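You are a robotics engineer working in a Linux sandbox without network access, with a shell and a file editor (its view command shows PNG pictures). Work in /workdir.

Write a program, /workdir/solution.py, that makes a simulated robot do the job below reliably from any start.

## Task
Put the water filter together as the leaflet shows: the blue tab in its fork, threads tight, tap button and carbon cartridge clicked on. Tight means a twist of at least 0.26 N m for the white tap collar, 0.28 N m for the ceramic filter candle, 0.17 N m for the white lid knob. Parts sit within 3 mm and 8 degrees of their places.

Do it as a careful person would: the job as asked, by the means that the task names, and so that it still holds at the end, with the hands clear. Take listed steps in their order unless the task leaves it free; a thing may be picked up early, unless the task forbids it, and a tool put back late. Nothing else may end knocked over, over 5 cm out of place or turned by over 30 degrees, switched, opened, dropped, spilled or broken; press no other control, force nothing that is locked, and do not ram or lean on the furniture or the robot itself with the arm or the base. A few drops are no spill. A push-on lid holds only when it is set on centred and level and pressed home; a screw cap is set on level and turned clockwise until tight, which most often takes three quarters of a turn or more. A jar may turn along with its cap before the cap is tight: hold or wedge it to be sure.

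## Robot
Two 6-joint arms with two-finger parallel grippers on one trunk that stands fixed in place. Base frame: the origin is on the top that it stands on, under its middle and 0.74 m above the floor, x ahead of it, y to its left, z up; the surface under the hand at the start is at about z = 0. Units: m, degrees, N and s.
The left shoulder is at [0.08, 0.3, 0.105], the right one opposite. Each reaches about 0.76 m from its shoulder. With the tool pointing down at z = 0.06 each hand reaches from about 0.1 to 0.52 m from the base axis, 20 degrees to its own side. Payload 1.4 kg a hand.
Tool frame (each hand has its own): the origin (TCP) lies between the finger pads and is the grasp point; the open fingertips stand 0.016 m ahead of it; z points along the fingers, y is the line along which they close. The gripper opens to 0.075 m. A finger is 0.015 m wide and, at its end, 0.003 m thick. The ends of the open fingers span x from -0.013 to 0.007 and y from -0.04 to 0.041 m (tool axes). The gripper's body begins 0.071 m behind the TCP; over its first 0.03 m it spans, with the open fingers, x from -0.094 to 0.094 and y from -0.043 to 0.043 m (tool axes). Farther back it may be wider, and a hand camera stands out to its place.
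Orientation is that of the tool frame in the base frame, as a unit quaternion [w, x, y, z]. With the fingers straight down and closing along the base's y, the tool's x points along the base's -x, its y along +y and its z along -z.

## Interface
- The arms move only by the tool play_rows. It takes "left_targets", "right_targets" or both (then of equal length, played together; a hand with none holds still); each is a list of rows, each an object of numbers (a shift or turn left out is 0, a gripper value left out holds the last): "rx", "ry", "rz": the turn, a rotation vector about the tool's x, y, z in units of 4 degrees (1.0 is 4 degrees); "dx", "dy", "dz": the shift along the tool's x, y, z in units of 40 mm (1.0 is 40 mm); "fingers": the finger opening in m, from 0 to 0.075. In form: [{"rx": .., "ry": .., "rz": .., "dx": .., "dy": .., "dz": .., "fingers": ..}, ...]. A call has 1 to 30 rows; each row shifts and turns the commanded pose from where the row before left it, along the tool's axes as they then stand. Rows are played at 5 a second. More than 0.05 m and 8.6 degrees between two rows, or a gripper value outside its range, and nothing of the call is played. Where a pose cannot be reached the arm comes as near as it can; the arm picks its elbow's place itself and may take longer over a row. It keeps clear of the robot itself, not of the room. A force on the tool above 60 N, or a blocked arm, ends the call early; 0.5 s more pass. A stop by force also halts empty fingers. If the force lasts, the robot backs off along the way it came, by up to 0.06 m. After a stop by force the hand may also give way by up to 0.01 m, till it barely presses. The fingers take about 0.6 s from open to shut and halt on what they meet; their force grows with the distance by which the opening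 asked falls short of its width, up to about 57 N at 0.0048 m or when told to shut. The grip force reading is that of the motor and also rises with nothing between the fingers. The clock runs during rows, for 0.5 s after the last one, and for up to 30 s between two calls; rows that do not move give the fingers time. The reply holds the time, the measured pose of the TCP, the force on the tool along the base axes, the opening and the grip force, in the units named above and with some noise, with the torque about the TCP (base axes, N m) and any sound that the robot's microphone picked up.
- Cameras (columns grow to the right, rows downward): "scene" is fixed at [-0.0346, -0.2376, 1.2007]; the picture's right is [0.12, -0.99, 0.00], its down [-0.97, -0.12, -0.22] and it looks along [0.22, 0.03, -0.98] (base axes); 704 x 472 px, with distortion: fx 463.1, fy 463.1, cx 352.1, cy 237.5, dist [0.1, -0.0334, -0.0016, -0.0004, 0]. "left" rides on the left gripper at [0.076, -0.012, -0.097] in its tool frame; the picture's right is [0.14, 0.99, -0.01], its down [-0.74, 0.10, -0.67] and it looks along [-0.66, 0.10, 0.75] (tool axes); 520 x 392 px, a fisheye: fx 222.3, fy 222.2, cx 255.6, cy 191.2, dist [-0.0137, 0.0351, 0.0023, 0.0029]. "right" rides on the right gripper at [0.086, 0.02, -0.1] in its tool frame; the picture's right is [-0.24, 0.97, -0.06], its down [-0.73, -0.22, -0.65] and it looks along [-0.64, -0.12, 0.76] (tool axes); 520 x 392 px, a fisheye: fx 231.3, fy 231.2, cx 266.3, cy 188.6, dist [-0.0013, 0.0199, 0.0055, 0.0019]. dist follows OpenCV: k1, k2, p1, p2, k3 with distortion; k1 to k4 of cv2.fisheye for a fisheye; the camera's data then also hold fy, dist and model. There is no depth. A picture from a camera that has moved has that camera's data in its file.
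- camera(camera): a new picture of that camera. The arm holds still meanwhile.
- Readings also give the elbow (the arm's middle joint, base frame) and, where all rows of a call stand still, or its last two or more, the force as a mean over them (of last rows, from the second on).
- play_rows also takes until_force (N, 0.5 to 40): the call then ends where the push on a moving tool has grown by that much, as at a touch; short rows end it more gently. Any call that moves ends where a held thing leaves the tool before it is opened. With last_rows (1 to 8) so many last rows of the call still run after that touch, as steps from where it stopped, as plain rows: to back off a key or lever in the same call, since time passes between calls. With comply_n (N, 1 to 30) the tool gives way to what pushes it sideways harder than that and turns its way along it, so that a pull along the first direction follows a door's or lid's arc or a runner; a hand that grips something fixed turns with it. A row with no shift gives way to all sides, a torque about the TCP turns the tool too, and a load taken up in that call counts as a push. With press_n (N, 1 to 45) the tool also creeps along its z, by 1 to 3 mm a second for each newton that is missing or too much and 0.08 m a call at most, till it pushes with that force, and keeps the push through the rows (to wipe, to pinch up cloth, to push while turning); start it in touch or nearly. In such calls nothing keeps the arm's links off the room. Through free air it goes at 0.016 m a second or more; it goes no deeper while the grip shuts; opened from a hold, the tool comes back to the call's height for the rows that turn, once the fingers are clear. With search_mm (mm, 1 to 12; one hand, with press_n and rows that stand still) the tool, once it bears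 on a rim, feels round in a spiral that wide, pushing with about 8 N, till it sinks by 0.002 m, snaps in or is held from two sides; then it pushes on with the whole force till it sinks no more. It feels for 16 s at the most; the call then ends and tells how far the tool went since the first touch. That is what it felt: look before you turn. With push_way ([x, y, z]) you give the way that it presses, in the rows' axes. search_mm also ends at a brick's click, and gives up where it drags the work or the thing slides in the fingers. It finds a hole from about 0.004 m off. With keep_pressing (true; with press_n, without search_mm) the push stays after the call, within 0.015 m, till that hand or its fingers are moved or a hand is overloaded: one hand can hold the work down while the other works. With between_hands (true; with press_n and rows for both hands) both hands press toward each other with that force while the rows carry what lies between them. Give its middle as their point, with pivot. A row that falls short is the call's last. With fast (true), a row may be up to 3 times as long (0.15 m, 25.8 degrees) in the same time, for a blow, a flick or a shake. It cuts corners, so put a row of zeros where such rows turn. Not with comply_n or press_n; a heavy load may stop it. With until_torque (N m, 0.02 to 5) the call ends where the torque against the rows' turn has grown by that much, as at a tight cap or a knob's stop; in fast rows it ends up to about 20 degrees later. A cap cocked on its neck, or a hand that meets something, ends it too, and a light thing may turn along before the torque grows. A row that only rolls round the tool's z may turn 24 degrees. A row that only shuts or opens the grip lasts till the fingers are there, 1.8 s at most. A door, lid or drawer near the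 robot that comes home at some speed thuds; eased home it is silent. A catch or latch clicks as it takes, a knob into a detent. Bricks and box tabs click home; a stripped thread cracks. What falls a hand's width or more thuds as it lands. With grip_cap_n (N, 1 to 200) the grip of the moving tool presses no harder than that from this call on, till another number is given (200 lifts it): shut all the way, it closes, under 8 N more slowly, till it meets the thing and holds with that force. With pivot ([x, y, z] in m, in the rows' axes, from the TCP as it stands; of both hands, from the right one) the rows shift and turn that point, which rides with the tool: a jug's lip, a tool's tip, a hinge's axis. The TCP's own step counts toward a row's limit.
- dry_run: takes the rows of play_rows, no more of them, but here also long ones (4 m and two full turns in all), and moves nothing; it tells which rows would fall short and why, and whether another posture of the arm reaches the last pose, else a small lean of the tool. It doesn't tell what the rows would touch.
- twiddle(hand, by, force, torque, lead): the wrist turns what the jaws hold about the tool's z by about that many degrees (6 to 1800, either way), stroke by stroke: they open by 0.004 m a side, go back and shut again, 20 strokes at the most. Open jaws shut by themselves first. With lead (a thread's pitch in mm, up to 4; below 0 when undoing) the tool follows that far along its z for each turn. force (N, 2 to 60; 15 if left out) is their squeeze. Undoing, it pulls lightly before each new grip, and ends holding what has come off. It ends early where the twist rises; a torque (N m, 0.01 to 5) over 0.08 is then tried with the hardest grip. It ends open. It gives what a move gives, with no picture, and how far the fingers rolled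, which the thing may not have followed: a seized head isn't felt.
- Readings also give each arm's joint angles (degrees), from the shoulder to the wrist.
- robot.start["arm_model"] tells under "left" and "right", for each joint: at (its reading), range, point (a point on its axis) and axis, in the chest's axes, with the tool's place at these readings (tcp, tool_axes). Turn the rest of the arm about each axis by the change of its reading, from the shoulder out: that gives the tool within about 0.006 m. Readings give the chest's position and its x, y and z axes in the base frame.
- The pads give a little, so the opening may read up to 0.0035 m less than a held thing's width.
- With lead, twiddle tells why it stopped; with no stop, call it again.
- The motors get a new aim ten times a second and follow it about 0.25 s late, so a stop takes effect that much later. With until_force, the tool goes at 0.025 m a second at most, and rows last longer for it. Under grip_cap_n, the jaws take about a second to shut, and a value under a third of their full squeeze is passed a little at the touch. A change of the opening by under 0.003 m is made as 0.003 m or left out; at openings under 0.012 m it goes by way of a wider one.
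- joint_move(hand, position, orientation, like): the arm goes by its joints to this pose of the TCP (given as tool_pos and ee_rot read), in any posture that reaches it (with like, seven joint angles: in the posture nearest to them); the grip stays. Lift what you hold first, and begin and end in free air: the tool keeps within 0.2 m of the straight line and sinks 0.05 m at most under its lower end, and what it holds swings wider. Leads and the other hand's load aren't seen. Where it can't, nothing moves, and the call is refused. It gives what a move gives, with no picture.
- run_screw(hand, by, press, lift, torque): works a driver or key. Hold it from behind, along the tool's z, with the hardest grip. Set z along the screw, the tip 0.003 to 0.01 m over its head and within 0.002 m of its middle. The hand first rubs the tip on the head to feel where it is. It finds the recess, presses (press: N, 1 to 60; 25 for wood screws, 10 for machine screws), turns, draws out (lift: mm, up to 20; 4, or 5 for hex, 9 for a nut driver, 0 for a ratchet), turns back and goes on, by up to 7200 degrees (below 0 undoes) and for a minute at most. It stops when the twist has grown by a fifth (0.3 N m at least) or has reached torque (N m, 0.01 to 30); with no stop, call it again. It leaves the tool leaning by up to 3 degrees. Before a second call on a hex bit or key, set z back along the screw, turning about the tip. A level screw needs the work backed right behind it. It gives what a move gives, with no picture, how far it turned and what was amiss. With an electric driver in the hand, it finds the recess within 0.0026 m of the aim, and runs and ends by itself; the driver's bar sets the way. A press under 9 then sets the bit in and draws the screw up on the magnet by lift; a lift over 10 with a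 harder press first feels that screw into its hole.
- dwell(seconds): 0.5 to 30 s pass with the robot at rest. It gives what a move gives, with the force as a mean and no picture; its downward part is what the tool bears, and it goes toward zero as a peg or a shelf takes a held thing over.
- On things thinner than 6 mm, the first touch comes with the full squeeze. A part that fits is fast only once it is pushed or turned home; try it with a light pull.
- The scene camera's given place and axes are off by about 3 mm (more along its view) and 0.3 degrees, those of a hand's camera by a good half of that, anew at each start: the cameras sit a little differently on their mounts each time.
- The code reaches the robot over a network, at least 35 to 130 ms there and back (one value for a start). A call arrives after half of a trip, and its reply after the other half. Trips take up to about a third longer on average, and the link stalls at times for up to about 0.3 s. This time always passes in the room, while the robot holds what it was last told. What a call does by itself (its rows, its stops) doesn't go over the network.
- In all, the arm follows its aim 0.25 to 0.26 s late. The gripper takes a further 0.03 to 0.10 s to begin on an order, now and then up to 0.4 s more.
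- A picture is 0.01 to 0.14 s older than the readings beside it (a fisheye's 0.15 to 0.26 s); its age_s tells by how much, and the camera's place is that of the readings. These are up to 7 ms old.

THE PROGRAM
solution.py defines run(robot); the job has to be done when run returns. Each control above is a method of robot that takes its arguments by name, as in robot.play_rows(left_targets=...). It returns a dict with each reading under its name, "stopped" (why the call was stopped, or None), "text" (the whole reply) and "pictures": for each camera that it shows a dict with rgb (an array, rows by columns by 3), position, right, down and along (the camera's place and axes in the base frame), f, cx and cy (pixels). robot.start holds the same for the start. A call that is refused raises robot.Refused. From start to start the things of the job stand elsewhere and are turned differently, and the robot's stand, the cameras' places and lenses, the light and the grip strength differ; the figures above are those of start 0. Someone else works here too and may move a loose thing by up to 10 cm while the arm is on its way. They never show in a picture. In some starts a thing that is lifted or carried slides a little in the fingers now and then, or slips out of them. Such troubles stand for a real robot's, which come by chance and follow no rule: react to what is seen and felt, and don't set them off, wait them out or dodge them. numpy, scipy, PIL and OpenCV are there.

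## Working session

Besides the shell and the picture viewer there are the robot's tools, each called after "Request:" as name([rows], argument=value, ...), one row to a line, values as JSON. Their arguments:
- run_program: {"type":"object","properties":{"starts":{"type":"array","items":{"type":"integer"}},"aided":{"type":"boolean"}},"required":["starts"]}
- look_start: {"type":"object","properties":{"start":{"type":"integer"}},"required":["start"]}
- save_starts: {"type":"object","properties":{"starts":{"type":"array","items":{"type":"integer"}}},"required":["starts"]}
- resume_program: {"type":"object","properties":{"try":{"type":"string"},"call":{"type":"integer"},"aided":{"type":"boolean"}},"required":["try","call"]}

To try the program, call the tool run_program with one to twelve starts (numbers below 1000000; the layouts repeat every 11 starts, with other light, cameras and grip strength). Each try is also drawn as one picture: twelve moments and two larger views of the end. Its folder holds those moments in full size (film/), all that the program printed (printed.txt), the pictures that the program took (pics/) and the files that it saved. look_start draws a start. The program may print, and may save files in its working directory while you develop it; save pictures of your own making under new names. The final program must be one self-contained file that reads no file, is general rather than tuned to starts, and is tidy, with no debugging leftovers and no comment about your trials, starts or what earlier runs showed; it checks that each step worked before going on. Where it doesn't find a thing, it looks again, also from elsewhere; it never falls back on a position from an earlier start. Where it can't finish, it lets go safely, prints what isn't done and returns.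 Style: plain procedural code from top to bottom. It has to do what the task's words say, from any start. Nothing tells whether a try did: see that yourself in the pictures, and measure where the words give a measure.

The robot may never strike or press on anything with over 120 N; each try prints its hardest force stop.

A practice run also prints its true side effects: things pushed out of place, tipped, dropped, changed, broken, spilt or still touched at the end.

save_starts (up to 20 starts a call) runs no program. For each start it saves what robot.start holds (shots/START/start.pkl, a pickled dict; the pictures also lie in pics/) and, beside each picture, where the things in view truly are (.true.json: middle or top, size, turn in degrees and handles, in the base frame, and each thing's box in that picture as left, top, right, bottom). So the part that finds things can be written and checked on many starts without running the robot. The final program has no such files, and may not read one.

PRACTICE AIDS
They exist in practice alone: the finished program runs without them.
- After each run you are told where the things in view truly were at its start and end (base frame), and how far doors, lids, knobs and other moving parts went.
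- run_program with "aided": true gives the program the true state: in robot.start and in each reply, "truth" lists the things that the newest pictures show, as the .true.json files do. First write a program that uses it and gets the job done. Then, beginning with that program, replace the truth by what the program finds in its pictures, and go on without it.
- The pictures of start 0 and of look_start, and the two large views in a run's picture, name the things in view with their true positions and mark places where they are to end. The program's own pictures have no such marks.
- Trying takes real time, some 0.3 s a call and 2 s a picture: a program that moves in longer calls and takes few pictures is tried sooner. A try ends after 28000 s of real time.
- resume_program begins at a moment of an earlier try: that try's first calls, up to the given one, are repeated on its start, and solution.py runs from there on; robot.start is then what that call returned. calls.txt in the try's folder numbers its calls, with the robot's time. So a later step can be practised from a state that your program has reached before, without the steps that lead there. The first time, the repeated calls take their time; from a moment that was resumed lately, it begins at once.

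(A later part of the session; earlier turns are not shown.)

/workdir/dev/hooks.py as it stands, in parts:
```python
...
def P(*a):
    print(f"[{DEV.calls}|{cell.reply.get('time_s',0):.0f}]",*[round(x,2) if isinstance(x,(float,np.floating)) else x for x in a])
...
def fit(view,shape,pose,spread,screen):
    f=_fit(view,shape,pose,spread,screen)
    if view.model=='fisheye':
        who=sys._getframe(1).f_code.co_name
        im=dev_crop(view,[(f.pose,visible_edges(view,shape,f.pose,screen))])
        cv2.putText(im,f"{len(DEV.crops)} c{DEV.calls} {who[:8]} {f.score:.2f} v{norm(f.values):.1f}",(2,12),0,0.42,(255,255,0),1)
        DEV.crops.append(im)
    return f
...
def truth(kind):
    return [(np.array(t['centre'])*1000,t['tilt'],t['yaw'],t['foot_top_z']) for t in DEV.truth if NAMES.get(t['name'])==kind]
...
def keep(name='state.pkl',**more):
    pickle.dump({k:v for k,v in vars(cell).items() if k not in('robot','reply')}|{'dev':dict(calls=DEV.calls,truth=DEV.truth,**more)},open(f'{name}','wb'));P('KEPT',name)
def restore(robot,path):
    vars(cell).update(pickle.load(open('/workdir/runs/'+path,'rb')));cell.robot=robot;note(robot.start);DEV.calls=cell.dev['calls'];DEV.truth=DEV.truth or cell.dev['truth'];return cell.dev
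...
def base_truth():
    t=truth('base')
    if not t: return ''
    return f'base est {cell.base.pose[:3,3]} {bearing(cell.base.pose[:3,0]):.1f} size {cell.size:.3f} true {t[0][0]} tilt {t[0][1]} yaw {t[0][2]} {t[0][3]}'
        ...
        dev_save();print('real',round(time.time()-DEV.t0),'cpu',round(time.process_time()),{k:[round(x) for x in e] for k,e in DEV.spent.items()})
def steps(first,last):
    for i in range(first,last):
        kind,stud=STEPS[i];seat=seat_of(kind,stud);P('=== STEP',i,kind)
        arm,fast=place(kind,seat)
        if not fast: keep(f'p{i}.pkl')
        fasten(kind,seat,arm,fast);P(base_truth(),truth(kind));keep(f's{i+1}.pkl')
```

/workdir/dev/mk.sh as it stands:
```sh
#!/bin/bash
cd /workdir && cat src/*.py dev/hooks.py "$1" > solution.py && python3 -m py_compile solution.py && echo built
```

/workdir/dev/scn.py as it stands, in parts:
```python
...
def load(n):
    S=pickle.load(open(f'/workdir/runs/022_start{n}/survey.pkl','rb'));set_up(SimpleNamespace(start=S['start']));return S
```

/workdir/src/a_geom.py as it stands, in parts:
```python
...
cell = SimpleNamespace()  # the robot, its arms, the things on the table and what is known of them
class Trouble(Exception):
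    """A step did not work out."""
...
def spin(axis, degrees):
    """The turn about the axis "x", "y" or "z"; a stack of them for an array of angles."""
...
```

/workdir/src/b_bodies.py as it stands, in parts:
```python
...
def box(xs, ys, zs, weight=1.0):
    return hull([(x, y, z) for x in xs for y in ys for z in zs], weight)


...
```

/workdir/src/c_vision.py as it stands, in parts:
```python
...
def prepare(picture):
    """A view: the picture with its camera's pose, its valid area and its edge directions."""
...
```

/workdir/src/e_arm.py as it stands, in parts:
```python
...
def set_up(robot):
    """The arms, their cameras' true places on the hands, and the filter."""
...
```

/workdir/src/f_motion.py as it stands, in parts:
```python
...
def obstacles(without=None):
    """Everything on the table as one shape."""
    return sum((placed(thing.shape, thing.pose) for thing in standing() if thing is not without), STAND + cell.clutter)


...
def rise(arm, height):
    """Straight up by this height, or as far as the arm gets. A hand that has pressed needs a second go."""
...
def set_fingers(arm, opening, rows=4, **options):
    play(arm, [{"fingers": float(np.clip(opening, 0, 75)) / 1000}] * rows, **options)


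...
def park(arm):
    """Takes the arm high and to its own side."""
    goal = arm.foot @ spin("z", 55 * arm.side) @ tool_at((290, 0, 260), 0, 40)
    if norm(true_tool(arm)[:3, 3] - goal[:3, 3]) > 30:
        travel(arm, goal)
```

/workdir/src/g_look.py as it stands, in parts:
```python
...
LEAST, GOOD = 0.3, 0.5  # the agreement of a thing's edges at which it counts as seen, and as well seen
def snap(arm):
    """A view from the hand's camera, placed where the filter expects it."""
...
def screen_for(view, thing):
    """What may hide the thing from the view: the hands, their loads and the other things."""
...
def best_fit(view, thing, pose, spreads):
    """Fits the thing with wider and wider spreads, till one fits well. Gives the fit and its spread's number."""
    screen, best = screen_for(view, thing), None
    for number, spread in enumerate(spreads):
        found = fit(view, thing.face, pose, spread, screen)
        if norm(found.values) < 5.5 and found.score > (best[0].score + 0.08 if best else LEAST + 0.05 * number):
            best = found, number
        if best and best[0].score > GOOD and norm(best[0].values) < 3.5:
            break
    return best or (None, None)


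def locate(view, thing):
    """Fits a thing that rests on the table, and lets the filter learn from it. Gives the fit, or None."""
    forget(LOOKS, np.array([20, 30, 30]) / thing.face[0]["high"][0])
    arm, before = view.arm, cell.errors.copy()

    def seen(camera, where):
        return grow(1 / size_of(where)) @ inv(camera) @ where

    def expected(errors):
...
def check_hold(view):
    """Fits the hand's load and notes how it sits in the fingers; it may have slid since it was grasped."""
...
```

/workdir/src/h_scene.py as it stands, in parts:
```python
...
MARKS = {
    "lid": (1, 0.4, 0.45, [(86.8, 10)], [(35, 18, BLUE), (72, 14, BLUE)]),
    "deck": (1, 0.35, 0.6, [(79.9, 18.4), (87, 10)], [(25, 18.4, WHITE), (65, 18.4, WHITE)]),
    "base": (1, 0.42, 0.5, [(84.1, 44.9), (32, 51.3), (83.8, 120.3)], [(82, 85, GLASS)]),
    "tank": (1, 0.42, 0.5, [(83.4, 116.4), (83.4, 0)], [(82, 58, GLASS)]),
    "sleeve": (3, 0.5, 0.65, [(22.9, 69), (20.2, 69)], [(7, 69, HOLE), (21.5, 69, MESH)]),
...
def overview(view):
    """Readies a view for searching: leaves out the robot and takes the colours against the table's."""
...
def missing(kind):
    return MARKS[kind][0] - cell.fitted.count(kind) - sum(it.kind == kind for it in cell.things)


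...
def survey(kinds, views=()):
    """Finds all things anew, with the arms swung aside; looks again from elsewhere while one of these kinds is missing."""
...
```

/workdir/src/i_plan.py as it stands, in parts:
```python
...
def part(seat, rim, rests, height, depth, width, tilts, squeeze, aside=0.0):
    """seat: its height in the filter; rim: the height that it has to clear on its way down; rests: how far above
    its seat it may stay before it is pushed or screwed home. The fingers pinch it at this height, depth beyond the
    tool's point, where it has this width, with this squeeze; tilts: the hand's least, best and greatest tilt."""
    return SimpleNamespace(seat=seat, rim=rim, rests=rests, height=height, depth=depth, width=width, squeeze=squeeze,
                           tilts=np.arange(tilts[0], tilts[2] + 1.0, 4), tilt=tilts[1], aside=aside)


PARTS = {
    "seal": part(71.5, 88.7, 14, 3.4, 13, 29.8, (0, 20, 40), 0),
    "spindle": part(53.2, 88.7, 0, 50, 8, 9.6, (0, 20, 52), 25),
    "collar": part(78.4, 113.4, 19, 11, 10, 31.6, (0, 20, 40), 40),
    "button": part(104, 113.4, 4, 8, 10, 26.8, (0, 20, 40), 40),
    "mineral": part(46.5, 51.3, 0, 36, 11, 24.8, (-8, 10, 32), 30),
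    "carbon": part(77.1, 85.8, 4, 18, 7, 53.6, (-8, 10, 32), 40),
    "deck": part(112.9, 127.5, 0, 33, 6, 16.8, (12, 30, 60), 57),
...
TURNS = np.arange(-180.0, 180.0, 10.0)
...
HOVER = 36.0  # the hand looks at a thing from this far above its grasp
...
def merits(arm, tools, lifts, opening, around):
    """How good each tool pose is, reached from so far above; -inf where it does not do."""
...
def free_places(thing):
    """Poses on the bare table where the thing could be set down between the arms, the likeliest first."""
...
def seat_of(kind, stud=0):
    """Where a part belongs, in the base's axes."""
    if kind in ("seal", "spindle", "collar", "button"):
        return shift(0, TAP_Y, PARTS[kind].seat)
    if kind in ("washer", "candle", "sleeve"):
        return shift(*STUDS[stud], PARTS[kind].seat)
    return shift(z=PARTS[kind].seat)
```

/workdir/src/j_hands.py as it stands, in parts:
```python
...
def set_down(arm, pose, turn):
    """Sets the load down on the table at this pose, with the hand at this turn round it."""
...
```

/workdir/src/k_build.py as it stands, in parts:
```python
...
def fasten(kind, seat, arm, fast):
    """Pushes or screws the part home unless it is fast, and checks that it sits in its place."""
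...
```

View /workdir/runs/023_start6/fits04.jpg

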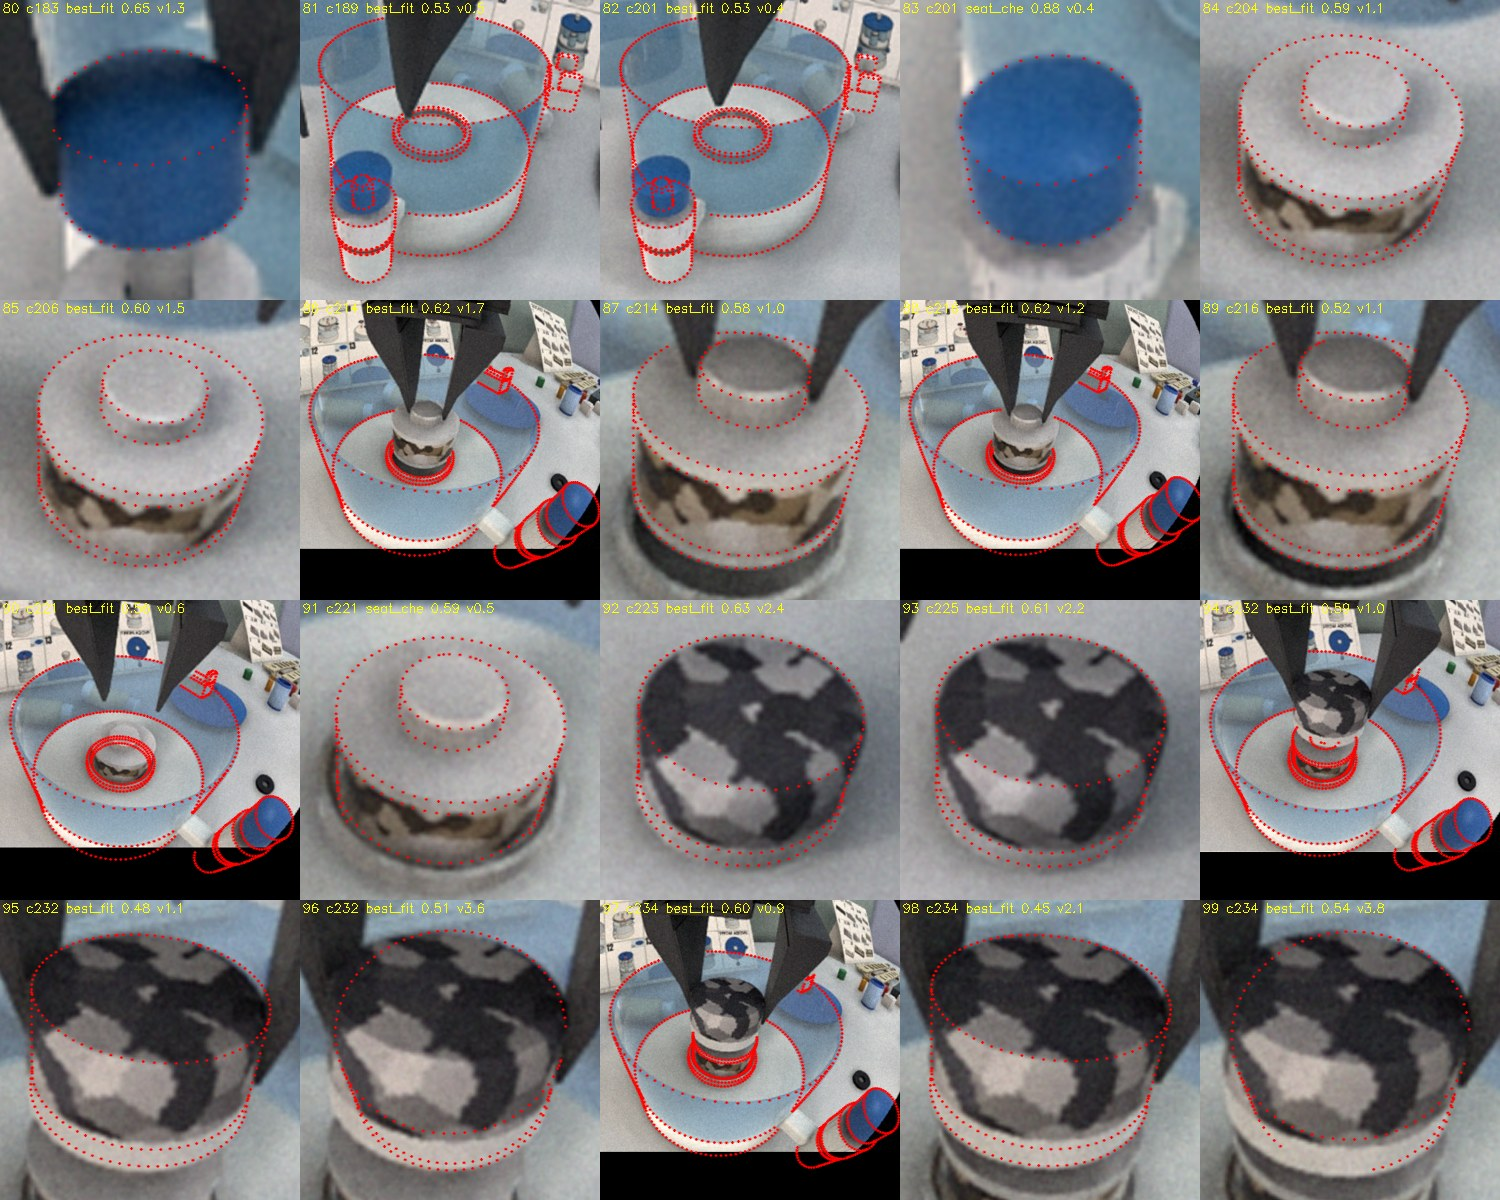

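```bash
cd /workdir; python3 - <<'E'
p='src/g_look.py';s=open(p).read()
a=s.index('    screen, best = screen_for');b=s.index('def locate')
s=s[:a]+'''    screen, best, most = screen_for(view, thing), (None, None), 0.0
    for number, spread in enumerate(spreads):
        found = fit(view, thing.face, pose, spread, screen)
        merit = found.score - 0.007 * found.values @ found.values - 0.07 * number
        if found.score > LEAST + 0.05 * number and merit > max(most, LEAST - 0.1):
            best, most = (found, number), merit
        if most > GOOD - 0.04:
            break
    return best


'''+s[b:]
open(p,'w').write(s)
E
cat > exp/e20.py <<'E'
def experiment(robot):
    restore(robot,'023_start6/s5.pkl')
    steps(5,10)
E
dev/mk.sh exp/e20.py; sed -n '219,223p' runs/023_start6/calls.txt | cut -c1-100
```

```text
built
219 368.3 s play_rows
220 369.5 s play_rows
221 369.6 s camera
222 374.6 s play_rows
223 374.8 s camera
```

Request:
resume_program(try="023_start6", call=221, aided=true)

```text
start 6: the program ran to its end; ended at 567 s after 122 calls; force stops 0; side effects: none; picture: runs/024_start6/film.png
truly, at the start (base frame, m): filter base middle [0.341, -0.016, 0.061], turned -78.0 degrees; red tap seal middle [0.172, -0.004, 0.001], turned -61.0 degrees; tap spindle middle [0.271, 0.136, 0.028], turned -157.0 degrees; mineral stone cartridge middle [0.338, 0.214, 0.018], turned -98.0 degrees; candle deck middle [0.508, 0.499, 0.021], turned -87.0 degrees; black rubber washer middle [0.202, 0.152, 0.001], turned -155.0 degrees; blue mesh sleeve middle [0.308, 0.333, 0.032], turned -130.0 degrees; black rubber washer middle [0.263, -0.179, 0.001], turned 176.0 degrees; blue mesh sleeve middle [0.369, -0.424, 0.032], turned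 19.0 degrees; black rubber washer middle [0.207, -0.149, 0.001], turned -65.0 degrees; blue mesh sleeve middle [0.205, -0.398, 0.032], turned 137.0 degrees; clear upper tank middle [0.486, 0.231, 0.055], turned 175.0 degrees; blue filter lid middle [0.454, -0.236, 0.022], turned -30.0 degrees; white tap collar middle [0.354, 0.283, 0.009], turned -110.0 degrees; blue tap button middle [0.152, 0.076, 0.008], turned -144.0 degrees; black carbon cartridge middle [0.146, 0.404, 0.013], turned -171.0 degrees
truly, at the end (base frame, m): filter base middle [0.342, -0.016, 0.061], turned -78.0 degrees; red tap seal middle [0.247, -0.029, 0.073], turned -111.0 degrees; candle deck middle [0.367, -0.016, 0.13], turned -78.0 degrees; black rubber washer middle [0.332, -0.033, 0.13], turned 176.0 degrees; blue mesh sleeve middle [0.308, 0.333, 0.032], turned -130.0 degrees; black rubber washer middle [0.407, -0.018, 0.13], turned -173.0 degrees; blue mesh sleeve middle [0.369, -0.424, 0.032], turned 19.0 degrees; black rubber washer middle [0.356, 0.039, 0.13], turned -33.0 degrees; blue mesh sleeve middle [0.205, -0.398, 0.032], turned 137.0 degrees; clear upper tank middle [0.486, 0.231, 0.055], turned 175.0 degrees; blue filter lid middle [0.454, -0.236, 0.022], turned -30.0 degrees; white tap collar middle [0.247, -0.029, 0.085], turned -126.0 degrees; blue tap button middle [0.247, -0.029, 0.109], turned -172.0 degrees; ceramic filter candle middle [0.501, -0.052, 0.017], turned -142.0 degrees; ceramic filter candle middle [0.5, 0.055, 0.017], turned -113.0 degrees; ceramic filter candle middle [0.158, -0.271, 0.017], turned -59.0 degrees
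]
[316|525] check_hold view -> fit(0.56 v1.5) slid [ 0.3  0.5 -0.8  0.3 -1.4 -0. ]
[318|526] check_hold view -> fit(0.56 v1.5) slid [ 0.4  0.5 -0.8  0.3 -1.4 -0. ]
[318|526] align plan(left w0 t24 -70>40 sFalse m21) [-45.2   0.  131.3] 24.7 -> [356.1  44.1 144.6] off [ 0.4 -0.  23.7] lean 0.3
[319|530] press left 4 14 -> 23.0 F[ 2.1 -1.8  2.2] T[0.07, 0.02, 0.0] o31.9 z145.3
[320|531] press left 4 4 -> 0.2 F[-1.2  0.8  4.2] T[-0.02, -0.02, -0.02] o31.9 z145.1
[320|531] lower left [356.1  44.1 144.6] -> 0.5 F[-1.2  0.8  4.2] T[-0.02, -0.02, -0.02] o31.9 z145.1
[323|534] seat_check left washer [-45.2   0.  131.3] -> [ 0.2  0.2  0.9  0.5 -0.7 -0. ]
[323|534] base est [366.1   2.2  -0.3] -79.0 size 0.968 true [342. -16.  61.] tilt 0 yaw -78.0 [-0.001, 0.124] [(array([202., 152.,   1.]), 0, -155.0, [-0.001, 0.004]), (array([407., -18., 130.]), 0, -174.0, [0.128, 0.133]), (array([356.,  40., 130.]), 0, -34.0, [0.128, 0.133])]
[323|534] KEPT s9.pkl
[323|534] === STEP 9 washer
[323|534] next_carry washer [333.1 -26.5 126.8] -> (washer[203. 162.  -0.] plan(right w0 t24 70>120 sFalse m21) None)
[328|545] go_above washer[203. 157.  -0.] plan(right w0 t24 70>120 sFalse m21) -> True
[333|551] press right 3 4 -> 3.9 F[-0.   0.2  2.2] T[-0.01, -0.06, 0.0] o49.0 z15.6
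[333|551] lower right [202.2 156.3  16.7] 3 -> -1.1 F[-0.   0.2  2.2] T[-0.01, -0.06, 0.0] o49.0 z15.6
[334|554] grip right washer 8 0 -> None F[-0.2 -0.5  2.7] T[-0.02, 0.05, 0.0] o30.4 z16.0
[337|558] check_hold view -> fit(0.59 v1.7) slid [-0.4 -0.5 -1.4 -0.3 -1.6  0. ]
[339|560] check_hold view -> fit(0.59 v1.7) slid [-0.4 -0.4 -1.4 -0.1 -1.5  0. ]
[339|560] align plan(right w0 t24 70>120 sFalse m21) [ 22.6 -39.1 131.3] 24.7 -> [331.2 -27.1 144.9] off [ 0.1  0.5 24.9] lean 0.1
[340|564] press right 4 15 -> 24.5 F[1.7 1.4 2.4] T[-0.05, 0.06, 0.02] o31.0 z145.3
[340|564] lower right [331.2 -27.1 144.9] -> 0.4 F[1.7 1.4 2.4] T[-0.05, 0.06, 0.02] o31.0 z145.3
[343|566] seat_check right washer [ 22.6 -39.1 131.3] -> [ 0.2 -0.   0.8  1.1  0.5 -0. ]
[343|566] base est [365.7   0.8  -0.4] -78.9 size 0.968 true [342. -16.  61.] tilt 0 yaw -78.0 [-0.001, 0.124] [(array([332., -33., 130.]), 0, 176.0, [0.128, 0.133]), (array([407., -18., 130.]), 0, -173.0, [0.128, 0.133]), (array([356.,  39., 130.]), 0, -33.0, [0.128, 0.133])]
[343|566] KEPT s10.pkl
real 580 cpu 14 {'play_rows': [47, 50, 96], 'camera': [31, 19, 0], 'play_rows+load': [25, 48, 45], 'play_rows+press+load': [9, 75, 40], 'play_rows+press': [10, 20, 16]}
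```

```bash
cd /workdir/runs/024_start6; cut -c1-200 printed.txt | head -62; ls
```

```text
[221|370] === STEP 5 carbon
[221|370] next_carry carbon [364.9   0.8  74.6] -> (carbon[148. 414.   0.] plan(left w0 t16 0>40 sFalse m32) None)
[225|376] go_above carbon[148. 412.  -0.] plan(left w0 t16 0>40 sFalse m32) -> True
[230|382] grip left carbon 40 0 -> None F[ 0.3 -0.1  0. ] T[0.0, 0.0, 0.0] o50.8 z24.6
[233|388] check_hold view -> fit(0.45 v1.6) slid [-1.6  0.3  0.7  0.4  2.1 -0. ]
[235|389] check_hold view -> fit(0.48 v1.4) slid [-1.4  0.2  0.5  0.3  2.1 -0. ]
[235|389] align plan(left w0 t16 0>40 sFalse m32) [ 0.   0.  77.1] 14.4 -> [364.6   0.2  98.9] off [ 0.2  0.4 12.1] lean 0.5
[236|392] press left 4 9 -> 4.9 F[ 2.7 -2.4  3.5] T[0.1, 0.04, 0.0] o50.8 z106.1
[237|394] press left 4 6 -> 0.5 F[ 0.7 -0.4  5.3] T[0.04, 0.08, 0.01] o50.8 z105.5
[237|394] lower left [364.6   0.2  98.9] -> 6.7 F[ 0.7 -0.4  5.3] T[0.04, 0.08, 0.01] o50.8 z105.5
[238|394]   >> the left tool went since the first touch: [0.0, 0.0004, -0.0006] | the left tool went since the first touch=[0.0, 0.0004, -0.0006]
[238|411] press left 4 search_mm=3 -> 0.6 F[-0.9  0.5  5.2] T[0.02, 0.06, 0.02] o50.8 z105.0
[239|413] press left 4 6 -> 0.2 F[-1.5  0.1  5.9] T[0.01, 0.04, -0.02] o50.8 z104.8
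[239|413] lower left [364.6   0.2  98.9] -> 5.9 F[-1.5  0.1  5.9] T[0.01, 0.04, -0.02] o50.8 z104.8
[241|415] KEPT p5.pkl
[241|415] best_hand fn (8 14 20 28 36 44) (0 22) 6 False -> (left 20 40.0 0.0)
[248|424] press left 6 8 -> 4.5 F[ 1.3 -1.1  5.1] T[0.04, 0.05, -0.02] o6.5 z125.6
[249|426] press left 6 5 -> 0.5 F[-1.1  1.1  6. ] T[0.04, 0.01, -0.01] o6.5 z125.1
[249|426] lower left [364.    0.7 119.8] 6 -> 5.3 F[-1.1  1.1  6. ] T[0.04, 0.01, -0.01] o6.5 z125.1
[250|427] press left 20 5 [ 0.  0. -1.] -> 3.9 F[-0.8  0.7 16.7] T[0.06, 0.09, -0.01] o6.5 z121.2
[251|429] press left 28 5 [ 0.  0. -1.] -> 5.5 F[-3.1  2.9 24.1] T[0.06, 0.08, 0.0] o6.5 z115.7
[252|430] press left 34 5 [ 0.  0. -1.] -> 3.0 F[-4.8  4.1 32.5] T[0.05, 0.07, -0.02] o6.5 z112.7
[253|432] press left 40 5 [ 0.  0. -1.] -> 1.1 F[-5.4  5.1 40.4] T[0.13, 0.06, 0.0] o6.5 z111.6
[254|432]   >> heard: snap | heard=snap
[254|433] press left 45 5 [ 0.  0. -1.] -> 4.4 F[-5.8  5.6 45. ] T[0.06, 0.1, -0.03] o6.5 z107.2
[258|437] seat_check left carbon [ 0.   0.  77.1] -> [ 0.4  0.5 -0.7 -0.8  2.9  0. ]
[258|437] base est [364.6   0.4  -0.3] -78.5 size 0.967 true [342. -16.  61.] tilt 0 yaw -78.0 [-0.001, 0.124] [(array([364.,  -5.,  88.]), 0, 150.0, [0.074, 0.103])]
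[258|437] KEPT s6.pkl
[258|437] === STEP 6 deck
[258|437] next_carry deck [364.6   0.4 108.9] -> (deck[510. 523.  -0.] plan(left w0 t28 70>70 sFalse m33) None)
[262|445] go_above deck[510. 517.  -0.] plan(left w0 t28 70>70 sFalse m33) -> True
[265|450] grip left deck 57 0 -> None F[0.5 0.5 0.3] T[-0.13, 0.06, -0.01] o15.5 z37.8
[268|455] check_hold view -> fit(0.57 v1.3) slid [-0.4  0.3 -0.3  1.  -0.  -1. ]
[270|457] check_hold view -> fit(0.59 v3.3) slid [-0.5  0.4 -0.4  1.1  0.1 -3.2]
[272|459] check_hold view -> fit(0.59 v3.0) slid [-0.5  0.4 -0.5  1.1  0.1 -2.9]
[272|459] align plan(left w0 t28 70>70 sFalse m33) [  0.    0.  112.9] 20.1 -> [365.    1.  147.9] off [-0.4  0.1 20.4] lean 0.1
[273|463] press left 4 13 -> 20.8 F[ 1.4 -2.7  0.5] T[0.18, -0.12, 0.03] o15.2 z147.6
[273|463] lower left [365.    1.  147.9] -> -0.3 F[ 1.4 -2.7  0.5] T[0.18, -0.12, 0.03] o15.2 z147.6
[276|465] seat_check left deck [  0.    0.  112.9] -> [-0.9 -0.2  0.   0.8 -0.  -0.8]
[276|465] base est [365.    2.1  -0.2] -79.3 size 0.968 true [342. -16.  61.] tilt 0 yaw -78.0 [-0.001, 0.124] [(array([367., -15., 130.]), 0, -79.0, [0.109, 0.152])]
[276|465] KEPT s7.pkl
[276|465] === STEP 7 washer
[276|465] next_carry washer [406.3 -12.4 127. ] -> (washer[ 264. -170.   -0.] plan(right w0 t24 30>120 sFalse m21) None)
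[281|476] go_above washer[ 262. -176.   -0.] plan(right w0 t24 30>120 sFalse m21) -> True
[285|481] press right 3 4 -> 3.5 F[-0.6  0.1  1.9] T[0.04, 0.11, -0.01] o48.0 z17.0
[285|481] lower right [ 261.2 -176.7   16.7] 3 -> 0.3 F[-0.6  0.1  1.9] T[0.04, 0.11, -0.01] o48.0 z17.0
[286|484] grip right washer 8 0 -> None F[-1.5 -0.7  4.7] T[0.0, 0.01, -0.01] o31.0 z16.7
[289|488] check_hold view -> fit(0.59 v1.7) slid [ 0.3 -0.5 -1.1 -0.2 -2.   0. ]
[291|489] check_hold view -> fit(0.58 v1.6) slid [ 0.2 -0.4 -1.1 -0.2 -1.9  0. ]
[293|490] check_hold view -> fit(0.59 v1.5) slid [ 0.2 -0.4 -1.1 -0.1 -1.9  0. ]
[295|492] check_hold view -> fit(0.60 v1.6) slid [ 0.2 -0.4 -1.1 -0.1 -1.8  0. ]
[297|493] check_hold view -> fit(0.60 v1.5) slid [ 0.2 -0.4 -1.1 -0.1 -1.9  0. ]
[297|493] align plan(right w0 t24 30>120 sFalse m21) [ 22.6  39.1 131.3] 24.7 -> [405.4 -14.1 144.8] off [ 0.2 -0.3 24.7] lean 0.1
[298|497] press right 4 15 -> 24.8 F[2.7 2.  2.6] T[-0.12, -0.04, -0.04] o31.9 z144.7
[298|497] lower right [405.4 -14.1 144.8] -> -0.0 F[2.7 2.  2.6] T[-0.12, -0.04, -0.04] o31.9 z144.7
[301|500] seat_check right washer [ 22.6  39.1 131.3] -> [ 0.7 -0.1  0.8  8.2  3.3 -0. ]
[301|500] base est [365.6  -0.   -0.2] -78.9 size 0.968 true [342. -16.  61.] tilt 0 yaw -78.0 [-0.001, 0.124] [(array([202., 152.,   1.]), 0, -155.0, [-0.001, 0.004]), (array([407., -18., 130.]), 0, 
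[301|500] KEPT s8.pkl
[301|500] === STEP 8 washer
[301|500] next_carry washer [357.1  42.9 126.9] -> (washer[ 208. -140.   -0.] plan(left w0 t24 -70>40 sFalse m21) None)
[306|511] go_above washer[ 205. -143.   -0.] plan(left w0 t24 -70>40 sFalse m21) -> True
[310|516] press left 3 4 -> 4.3 F[ 0.3 -0.2  1.4] T[0.05, -0.01, 0.02] o48.4 z15.7
calls.txt
film
film.png
fits00.jpg
fits01.jpg
fits02.jpg
p5.pkl
pics
printed.txt
s10.pkl
s6.pkl
s7.pkl
s8.pkl
s9.pkl
solution.py
```

```bash
cd /workdir; cat > exp/e20.py <<'E'
def experiment(robot):
    restore(robot,'024_start6/s10.pkl')
    steps(10,13)
E
dev/mk.sh exp/e20.py; tail -2 runs/024_start6/calls.txt
```

```text
built
342 566.4 s play_rows
343 566.5 s camera
```

Request:
resume_program(try="024_start6", call=343, aided=true)

```text
start 6: the program crashed; ended at 617 s after 29 calls; force stops 0; side effects: filter candle0 is still touched; picture: runs/025_start6/film.png
truly, at the start (base frame, m): filter base middle [0.341, -0.016, 0.061], turned -78.0 degrees; red tap seal middle [0.172, -0.004, 0.001], turned -61.0 degrees; tap spindle middle [0.271, 0.136, 0.028], turned -157.0 degrees; mineral stone cartridge middle [0.338, 0.214, 0.018], turned -98.0 degrees; candle deck middle [0.508, 0.499, 0.021], turned -87.0 degrees; black rubber washer middle [0.202, 0.152, 0.001], turned -155.0 degrees; blue mesh sleeve middle [0.308, 0.333, 0.032], turned -130.0 degrees; black rubber washer middle [0.263, -0.179, 0.001], turned 176.0 degrees; blue mesh sleeve middle [0.369, -0.424, 0.032], turned 19.0 degrees; black rubber washer middle [0.207, -0.149, 0.001], turned -65.0 degrees; blue mesh sleeve middle [0.205, -0.398, 0.032], turned 137.0 degrees; clear upper tank middle [0.486, 0.231, 0.055],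 turned 175.0 degrees; blue filter lid middle [0.454, -0.236, 0.022], turned -30.0 degrees; white tap collar middle [0.354, 0.283, 0.009], turned -110.0 degrees; blue tap button middle [0.152, 0.076, 0.008], turned -144.0 degrees; black carbon cartridge middle [0.146, 0.404, 0.013], turned -171.0 degrees
truly, at the end (base frame, m): filter base middle [0.341, -0.016, 0.061], turned -78.0 degrees; red tap seal middle [0.247, -0.029, 0.073], turned -111.0 degrees; tap spindle middle [0.247, -0.029, 0.081], turned -177.0 degrees; mineral stone cartridge middle [0.364, -0.004, 0.064], turned -136.0 degrees; candle deck middle [0.508, 0.499, 0.021], turned -87.0 degrees; black rubber washer middle [0.193, 0.382, 0.001], turned -146.0 degrees; blue mesh sleeve middle [0.308, 0.333, 0.032], turned -130.0 degrees; black rubber washer middle [0.407, -0.019, 0.05], turned -174.0 degrees; blue mesh sleeve middle [0.369, -0.424, 0.032], turned 19.0 degrees; black rubber washer middle [0.207, -0.149, 0.001], turned -65.0 degrees; blue mesh sleeve middle [0.205, -0.398, 0.032], turned 137.0 degrees; clear upper tank middle [0.486, 0.231, 0.055], turned 175.0 degrees; blue filter lid middle [0.454, -0.236, 0.022], turned -30.0 degrees; white tap collar middle [0.247, -0.029, 0.085], turned -126.0 degrees; blue tap button middle [0.247, -0.029, 0.109], turned -172.0 degrees; black carbon cartridge middle [0.15, 0.436, 0.013], turned 179.0 degrees
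[343|564] === STEP 10 candle
[343|564] next_carry candle [407.1 -13.4 131.1] -> (candle[538. -14.  18.] plan(right w180 t112 24>0 sFalse m22) [ 340.  -362.6   17.8])
[348|576] go_above candle[535. -20.  18.] plan(right w180 t112 24>0 sFalse m22) -> True
[351|581] grip right candle 40 0 -> None F[1.6 0.3 0.2] T[0.03, -0.05, 0.0] o35.7 z28.2
[354|587] check_hold view -> fit(0.65 v2.5) slid [ 0.7 -1.3  0.7 -2.9 -1.8  0. ]
[355|590] press right 4 15 -> 16.8 F[-1.5 -0.   1.9] T[0.02, 0.11, 0.02] o35.7 z27.7
[356|592] press right 4 6 -> 0.2 F[-1.2  0.7  3.6] T[0.04, 0.18, 0.02] o35.7 z27.4
[356|592] lower right [ 331.9 -307.    20. ] -> 7.4 F[-1.2  0.7  3.6] T[0.04, 0.18, 0.02] o35.7 z27.4
[360|596] set_down right [ 340.  -362.6   17.8] 0.0 -> None
[360|596] next_carry candle [407.1 -13.4 131.1] -> (candle[ 368. -362.   18.] plan(right w0 t62 -12>-180 s120.0 m27) None)
[364|605] go_above candle[ 368. -363.   18.] plan(right w0 t62 -12>-180 s120.0 m27) -> True
[369|612] grip right candle 40 0 -> None F[-0.2 -0.1  0.7] T[0.09, 0.0, 0.01] o36.0 z23.8
real 157 cpu 6 {'play_rows': [15, 20, 34], 'camera': [7, 4, 0], 'play_rows+load': [5, 14, 14], 'play_rows+press+load': [2, 5, 6]}
Traceback (most recent call last):
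  File "solution.py", line 1666, in run
    try: experiment(Spy(robot))
         ~~~~~~~~~~^^^^^^^^^^^^
  File "solution.py", line 1677, in experiment
    steps(10,13)
    ~~~~~^^^^^^^
  File "solution.py", line 1672, in steps
    arm,fast=place(kind,seat)
             ~~~~~^^^^^^^^^^^
  File "solution.py", line 1563, in place
    put_in(plan, seat)
    ~~~~~~^^^^^^^^^^^^
  File "solution.py", line 1445, in put_in
    goal = align(plan, seat, (spec.rim - spec.seat) * cell.size + 6)
  File "solution.py", line 1654, in g
    out=f(*a,**k);P(name,*[brief(x) for x in a],*[f'{q}={brief(v)}' for q,v in k.items()],'->',brief(out),*([extra(*a)] if extra else []));return out
  File "solution.py", line 1424, in align
    if not check_hold(see_base(arm)):
                      ~~~~~~~~^^^^^
  File "solution.py", line 833, in see_base
    raise Lost("the filter's base is not where it was seen")
<run_path>.Lost: the filter's base is not where it was seen
```

```bash
cd /workdir; cat > src/z_run.py <<'E'


# ---------------------------------------------------------------- the job

STEPS = [(kind, stud) for kind in PARTS if kind in MARKS for stud in range(MARKS[kind][0])]


def begin(robot):
    set_up(robot)
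    first = overview(prepare(robot.start["pictures"]["scene"]))
    cell.clutter = [box((-100, 900), (-1200, 1200), (-10, 130)), box((600, 900), (-1200, 1200), (0, 400))]
    for arm in cell.arms:
        rise(arm, 50)
    survey(MARKS, [first])


def put_aside(arm):
    """Sets the load down on the bare table."""
    thing = arm.load
    turns = np.zeros(1) if thing.lying or thing.kind == "deck" else TURNS
    for pose in free_places(thing):
        merit = merits(arm, pose @ spin("z", turns) @ inv(thing.hold), (0, HOVER), arm.opening + 13, obstacles())
        if merit.max() > 8:
            return set_down(arm, pose, turns[merit.argmax()])
    raise Trouble(f"there is no room to set the {thing.kind} down")


def recover(kind):
    """After a mishap: lifts the hands clear, finds all things anew and sets down what a hand still holds."""
    for arm in cell.arms:
        if arm.load and not check_hold(snap(arm)) and arm.opening < PARTS[arm.load.kind].width * cell.size - 5:
            arm.load = None
        if not arm.load:
            set_fingers(arm, arm.opening + 13, 3)
        rise(arm, 60)
    survey([kind])
    for arm in cell.arms:
        if arm.load:
            put_aside(arm)


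def do_step(kind, stud):
    """Fits one part, with some more tries if anything goes wrong."""
    seat, hand = seat_of(kind, stud), None
    for attempt in range(6):
        try:
            if attempt:
                recover(kind)
                hand = hand if missing(kind) else None
            hand = hand or place(kind, seat)
            return fasten(kind, seat, *hand)
        except Trouble as trouble:
            print(f"{kind}: {trouble}")
    raise Trouble(f"the {kind} could not be fitted")


def run(robot):
    try:
        begin(robot)
        for kind, stud in STEPS:
            do_step(kind, stud)
        print("The filter is put together.")
    except Trouble as trouble:
        print(f"Stopped: {trouble}. Not done:", ", ".join(kind for kind, _ in STEPS[len(cell.fitted):]))
    for arm in cell.arms:
        park(arm)
E
python3 - <<'E'
p='/workdir/dev/hooks.py';s=open(p).read()
a=s.index('def steps')
s=s[:a]+'''def steps(first,last):
    for i in range(first,last):
        P('=== STEP',i,STEPS[i]);do_step(*STEPS[i]);P(base_truth(),truth(STEPS[i][0]));keep(f's{i+1}.pkl')
_place=place
def place(kind,seat):
    out=_place(kind,seat)
    if not out[1]: keep(f'p{len(cell.fitted)}.pkl',arm=out[0].name)
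    return out
'''
open(p,'w').write(s)
p='/workdir/src/i_plan.py';s=open(p).read()
s=s.replace('"carbon": part(77.1, 85.8, 4,','"carbon": part(77.1, 85.8, 7,')
open(p,'w').write(s)
E
cat > exp/e20.py <<'E'
def experiment(robot):
    global do_step
    restore(robot,'023_start6/s5.pkl')
    steps(5,19)
    for arm in cell.arms: park(arm)
E
sed -i 's/for attempt in range(6):/for attempt in range(ATTEMPTS):/; s/^STEPS = /ATTEMPTS = 6\nSTEPS = /' src/z_run.py; echo 'ATTEMPTS=2' >> exp/e20.py; dev/mk.sh exp/e20.py
```

```text
built
```

Request:
resume_program(try="023_start6", call=221, aided=true)

```text
start 6: the program crashed; ended at 1234 s after 532 calls; force stops 0; side effects: filter candle2 is still touched; picture: runs/026_start6/film.png
truly, at the start (base frame, m): filter base middle [0.341, -0.016, 0.061], turned -78.0 degrees; red tap seal middle [0.172, -0.004, 0.001], turned -61.0 degrees; tap spindle middle [0.271, 0.136, 0.028], turned -157.0 degrees; mineral stone cartridge middle [0.338, 0.214, 0.018], turned -98.0 degrees; candle deck middle [0.508, 0.499, 0.021], turned -87.0 degrees; black rubber washer middle [0.202, 0.152, 0.001], turned -155.0 degrees; blue mesh sleeve middle [0.308, 0.333, 0.032], turned -130.0 degrees; black rubber washer middle [0.263, -0.179, 0.001], turned 176.0 degrees; blue mesh sleeve middle [0.369, -0.424, 0.032], turned 19.0 degrees; black rubber washer middle [0.207, -0.149, 0.001], turned -65.0 degrees; blue mesh sleeve middle [0.205, -0.398, 0.032], turned 137.0 degrees; clear upper tank middle [0.486, 0.231, 0.055], turned 175.0 degrees; blue filter lid middle [0.454, -0.236, 0.022], turned -30.0 degrees; white tap collar middle [0.354, 0.283, 0.009], turned -110.0 degrees; blue tap button middle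 [0.152, 0.076, 0.008], turned -144.0 degrees; black carbon cartridge middle [0.146, 0.404, 0.013], turned -171.0 degrees
truly, at the end (base frame, m): filter base middle [0.335, 0.005, 0.061], turned -85.0 degrees; red tap seal middle [0.239, 0.004, 0.073], turned -119.0 degrees; candle deck middle [0.359, 0.003, 0.132], turned -84.0 degrees; black rubber washer middle [0.322, -0.011, 0.132], turned 171.0 degrees; blue mesh sleeve middle [0.308, 0.333, 0.032], turned -130.0 degrees; black rubber washer middle [0.397, -0.002, 0.132], turned 179.0 degrees; blue mesh sleeve middle [0.369, -0.424, 0.032], turned 19.0 degrees; black rubber washer middle [0.353, 0.059, 0.131], turned -32.0 degrees; blue mesh sleeve middle [0.205, -0.398, 0.032], turned 137.0 degrees; clear upper tank middle [0.486, 0.231, 0.055], turned 175.0 degrees; blue filter lid middle [0.455, -0.235, 0.022], turned -30.0 degrees; white tap collar middle [0.239, 0.004, 0.085], turned -133.0 degrees; blue tap button middle [0.239, 0.005, 0.109], turned -178.0 degrees; ceramic filter candle middle [0.397, -0.002, 0.18], turned 132.0 degrees; ceramic filter candle middle [0.5, 0.055, 0.017], turned -113.0 degrees; ceramic filter candle middle [0.353, 0.059, 0.183], turned -115.0 degrees
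.4 z226.0
[711|1150] grip right candle's top 57 -> None F[ 1.7 -3.   5.8] T[-0.1, 0.1, 0.0] o26.4 z227.5
[712|1153] twist right candle [351.3  60.1 131.3] 110.0 -> False F[-0.6  1.6 10.3] T[-0.33, 0.15, 0.07] o26.4 z225.9
[717|1162] grip right candle's top 57 -> None F[0.2 1.7 1.2] T[0.12, -0.01, 0.0] o26.7 z225.7
[718|1165] twist right candle [351.5  59.7 131.3] 110.0 -> False F[-1.   0.9  8.7] T[-0.46, 0.02, 0.05] o26.7 z223.0
[723|1173] grip right candle's top 57 -> None F[ 3.2 -1.9  8.9] T[-0.04, -0.05, -0.04] o26.4 z227.2
[724|1178] twist right candle [351.1  59.1 131.3] 110.0 -> False F[-0.6  0.5  7.8] T[-0.13, 0.18, 0.05] o26.4 z225.9
[729|1186] grip right candle's top 57 -> None F[ 0.7 -0.2  3.1] T[0.11, -0.03, 0.0] o26.4 z227.2
[730|1190] twist right candle [350.8  59.3 131.3] 110.0 -> False F[-1.1 -0.7  6.8] T[-0.22, 0.21, 0.04] o26.4 z225.2
[735|1198] grip right candle's top 57 -> None F[ 1.7 -3.7  5.9] T[0.11, 0.01, -0.02] o26.4 z226.9
[736|1202] twist right candle [350.5  59.5 131.4] 110.0 -> False F[-1.9 -0.8  6.9] T[-0.22, -0.15, 0.1] o26.4 z225.6
[741|1210] grip right candle's top 57 -> None F[4.2 3.9 3.5] T[0.05, 0.22, 0.02] o26.7 z224.8
[742|1213] twist right candle [350.2  59.4 131.4] 110.0 -> False F[0.1 0.5 9.2] T[-0.33, -0.06, 0.03] o26.4 z221.6
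[747|1222] grip right candle's top 57 -> None F[ 4.  -5.6  9.7] T[0.06, 0.0, -0.04] o26.4 z226.6
[748|1225] twist right candle [348.9  59.2 131.4] 110.0 -> False F[1.8 0.8 7.6] T[-0.47, 0.08, 0.03] o26.4 z225.2
candle: the fingers missed the candle's top
real 2377 cpu 60 {'play_rows': [229, 1091, 485], 'camera': [96, 70, 0], 'play_rows+load': [60, 112, 117], 'play_rows+press+load': [25, 140, 67], 'play_rows+press': [122, 906, 196]}
Traceback (most recent call last):
  File "solution.py", line 1721, in run
    try: experiment(Spy(robot))
         ~~~~~~~~~~^^^^^^^^^^^^
  File "solution.py", line 1735, in experiment
    steps(5,19)
    ~~~~~^^^^^^
  File "solution.py", line 1726, in steps
    P('=== STEP',i,STEPS[i]);do_step(*STEPS[i]);P(base_truth(),truth(STEPS[i][0]));keep(f's{i+1}.pkl')
                             ~~~~~~~^^^^^^^^^^^
  File "solution.py", line 1632, in do_step
    raise Trouble(f"the {kind} could not be fitted")
<run_path>.Trouble: the candle could not be fitted
```

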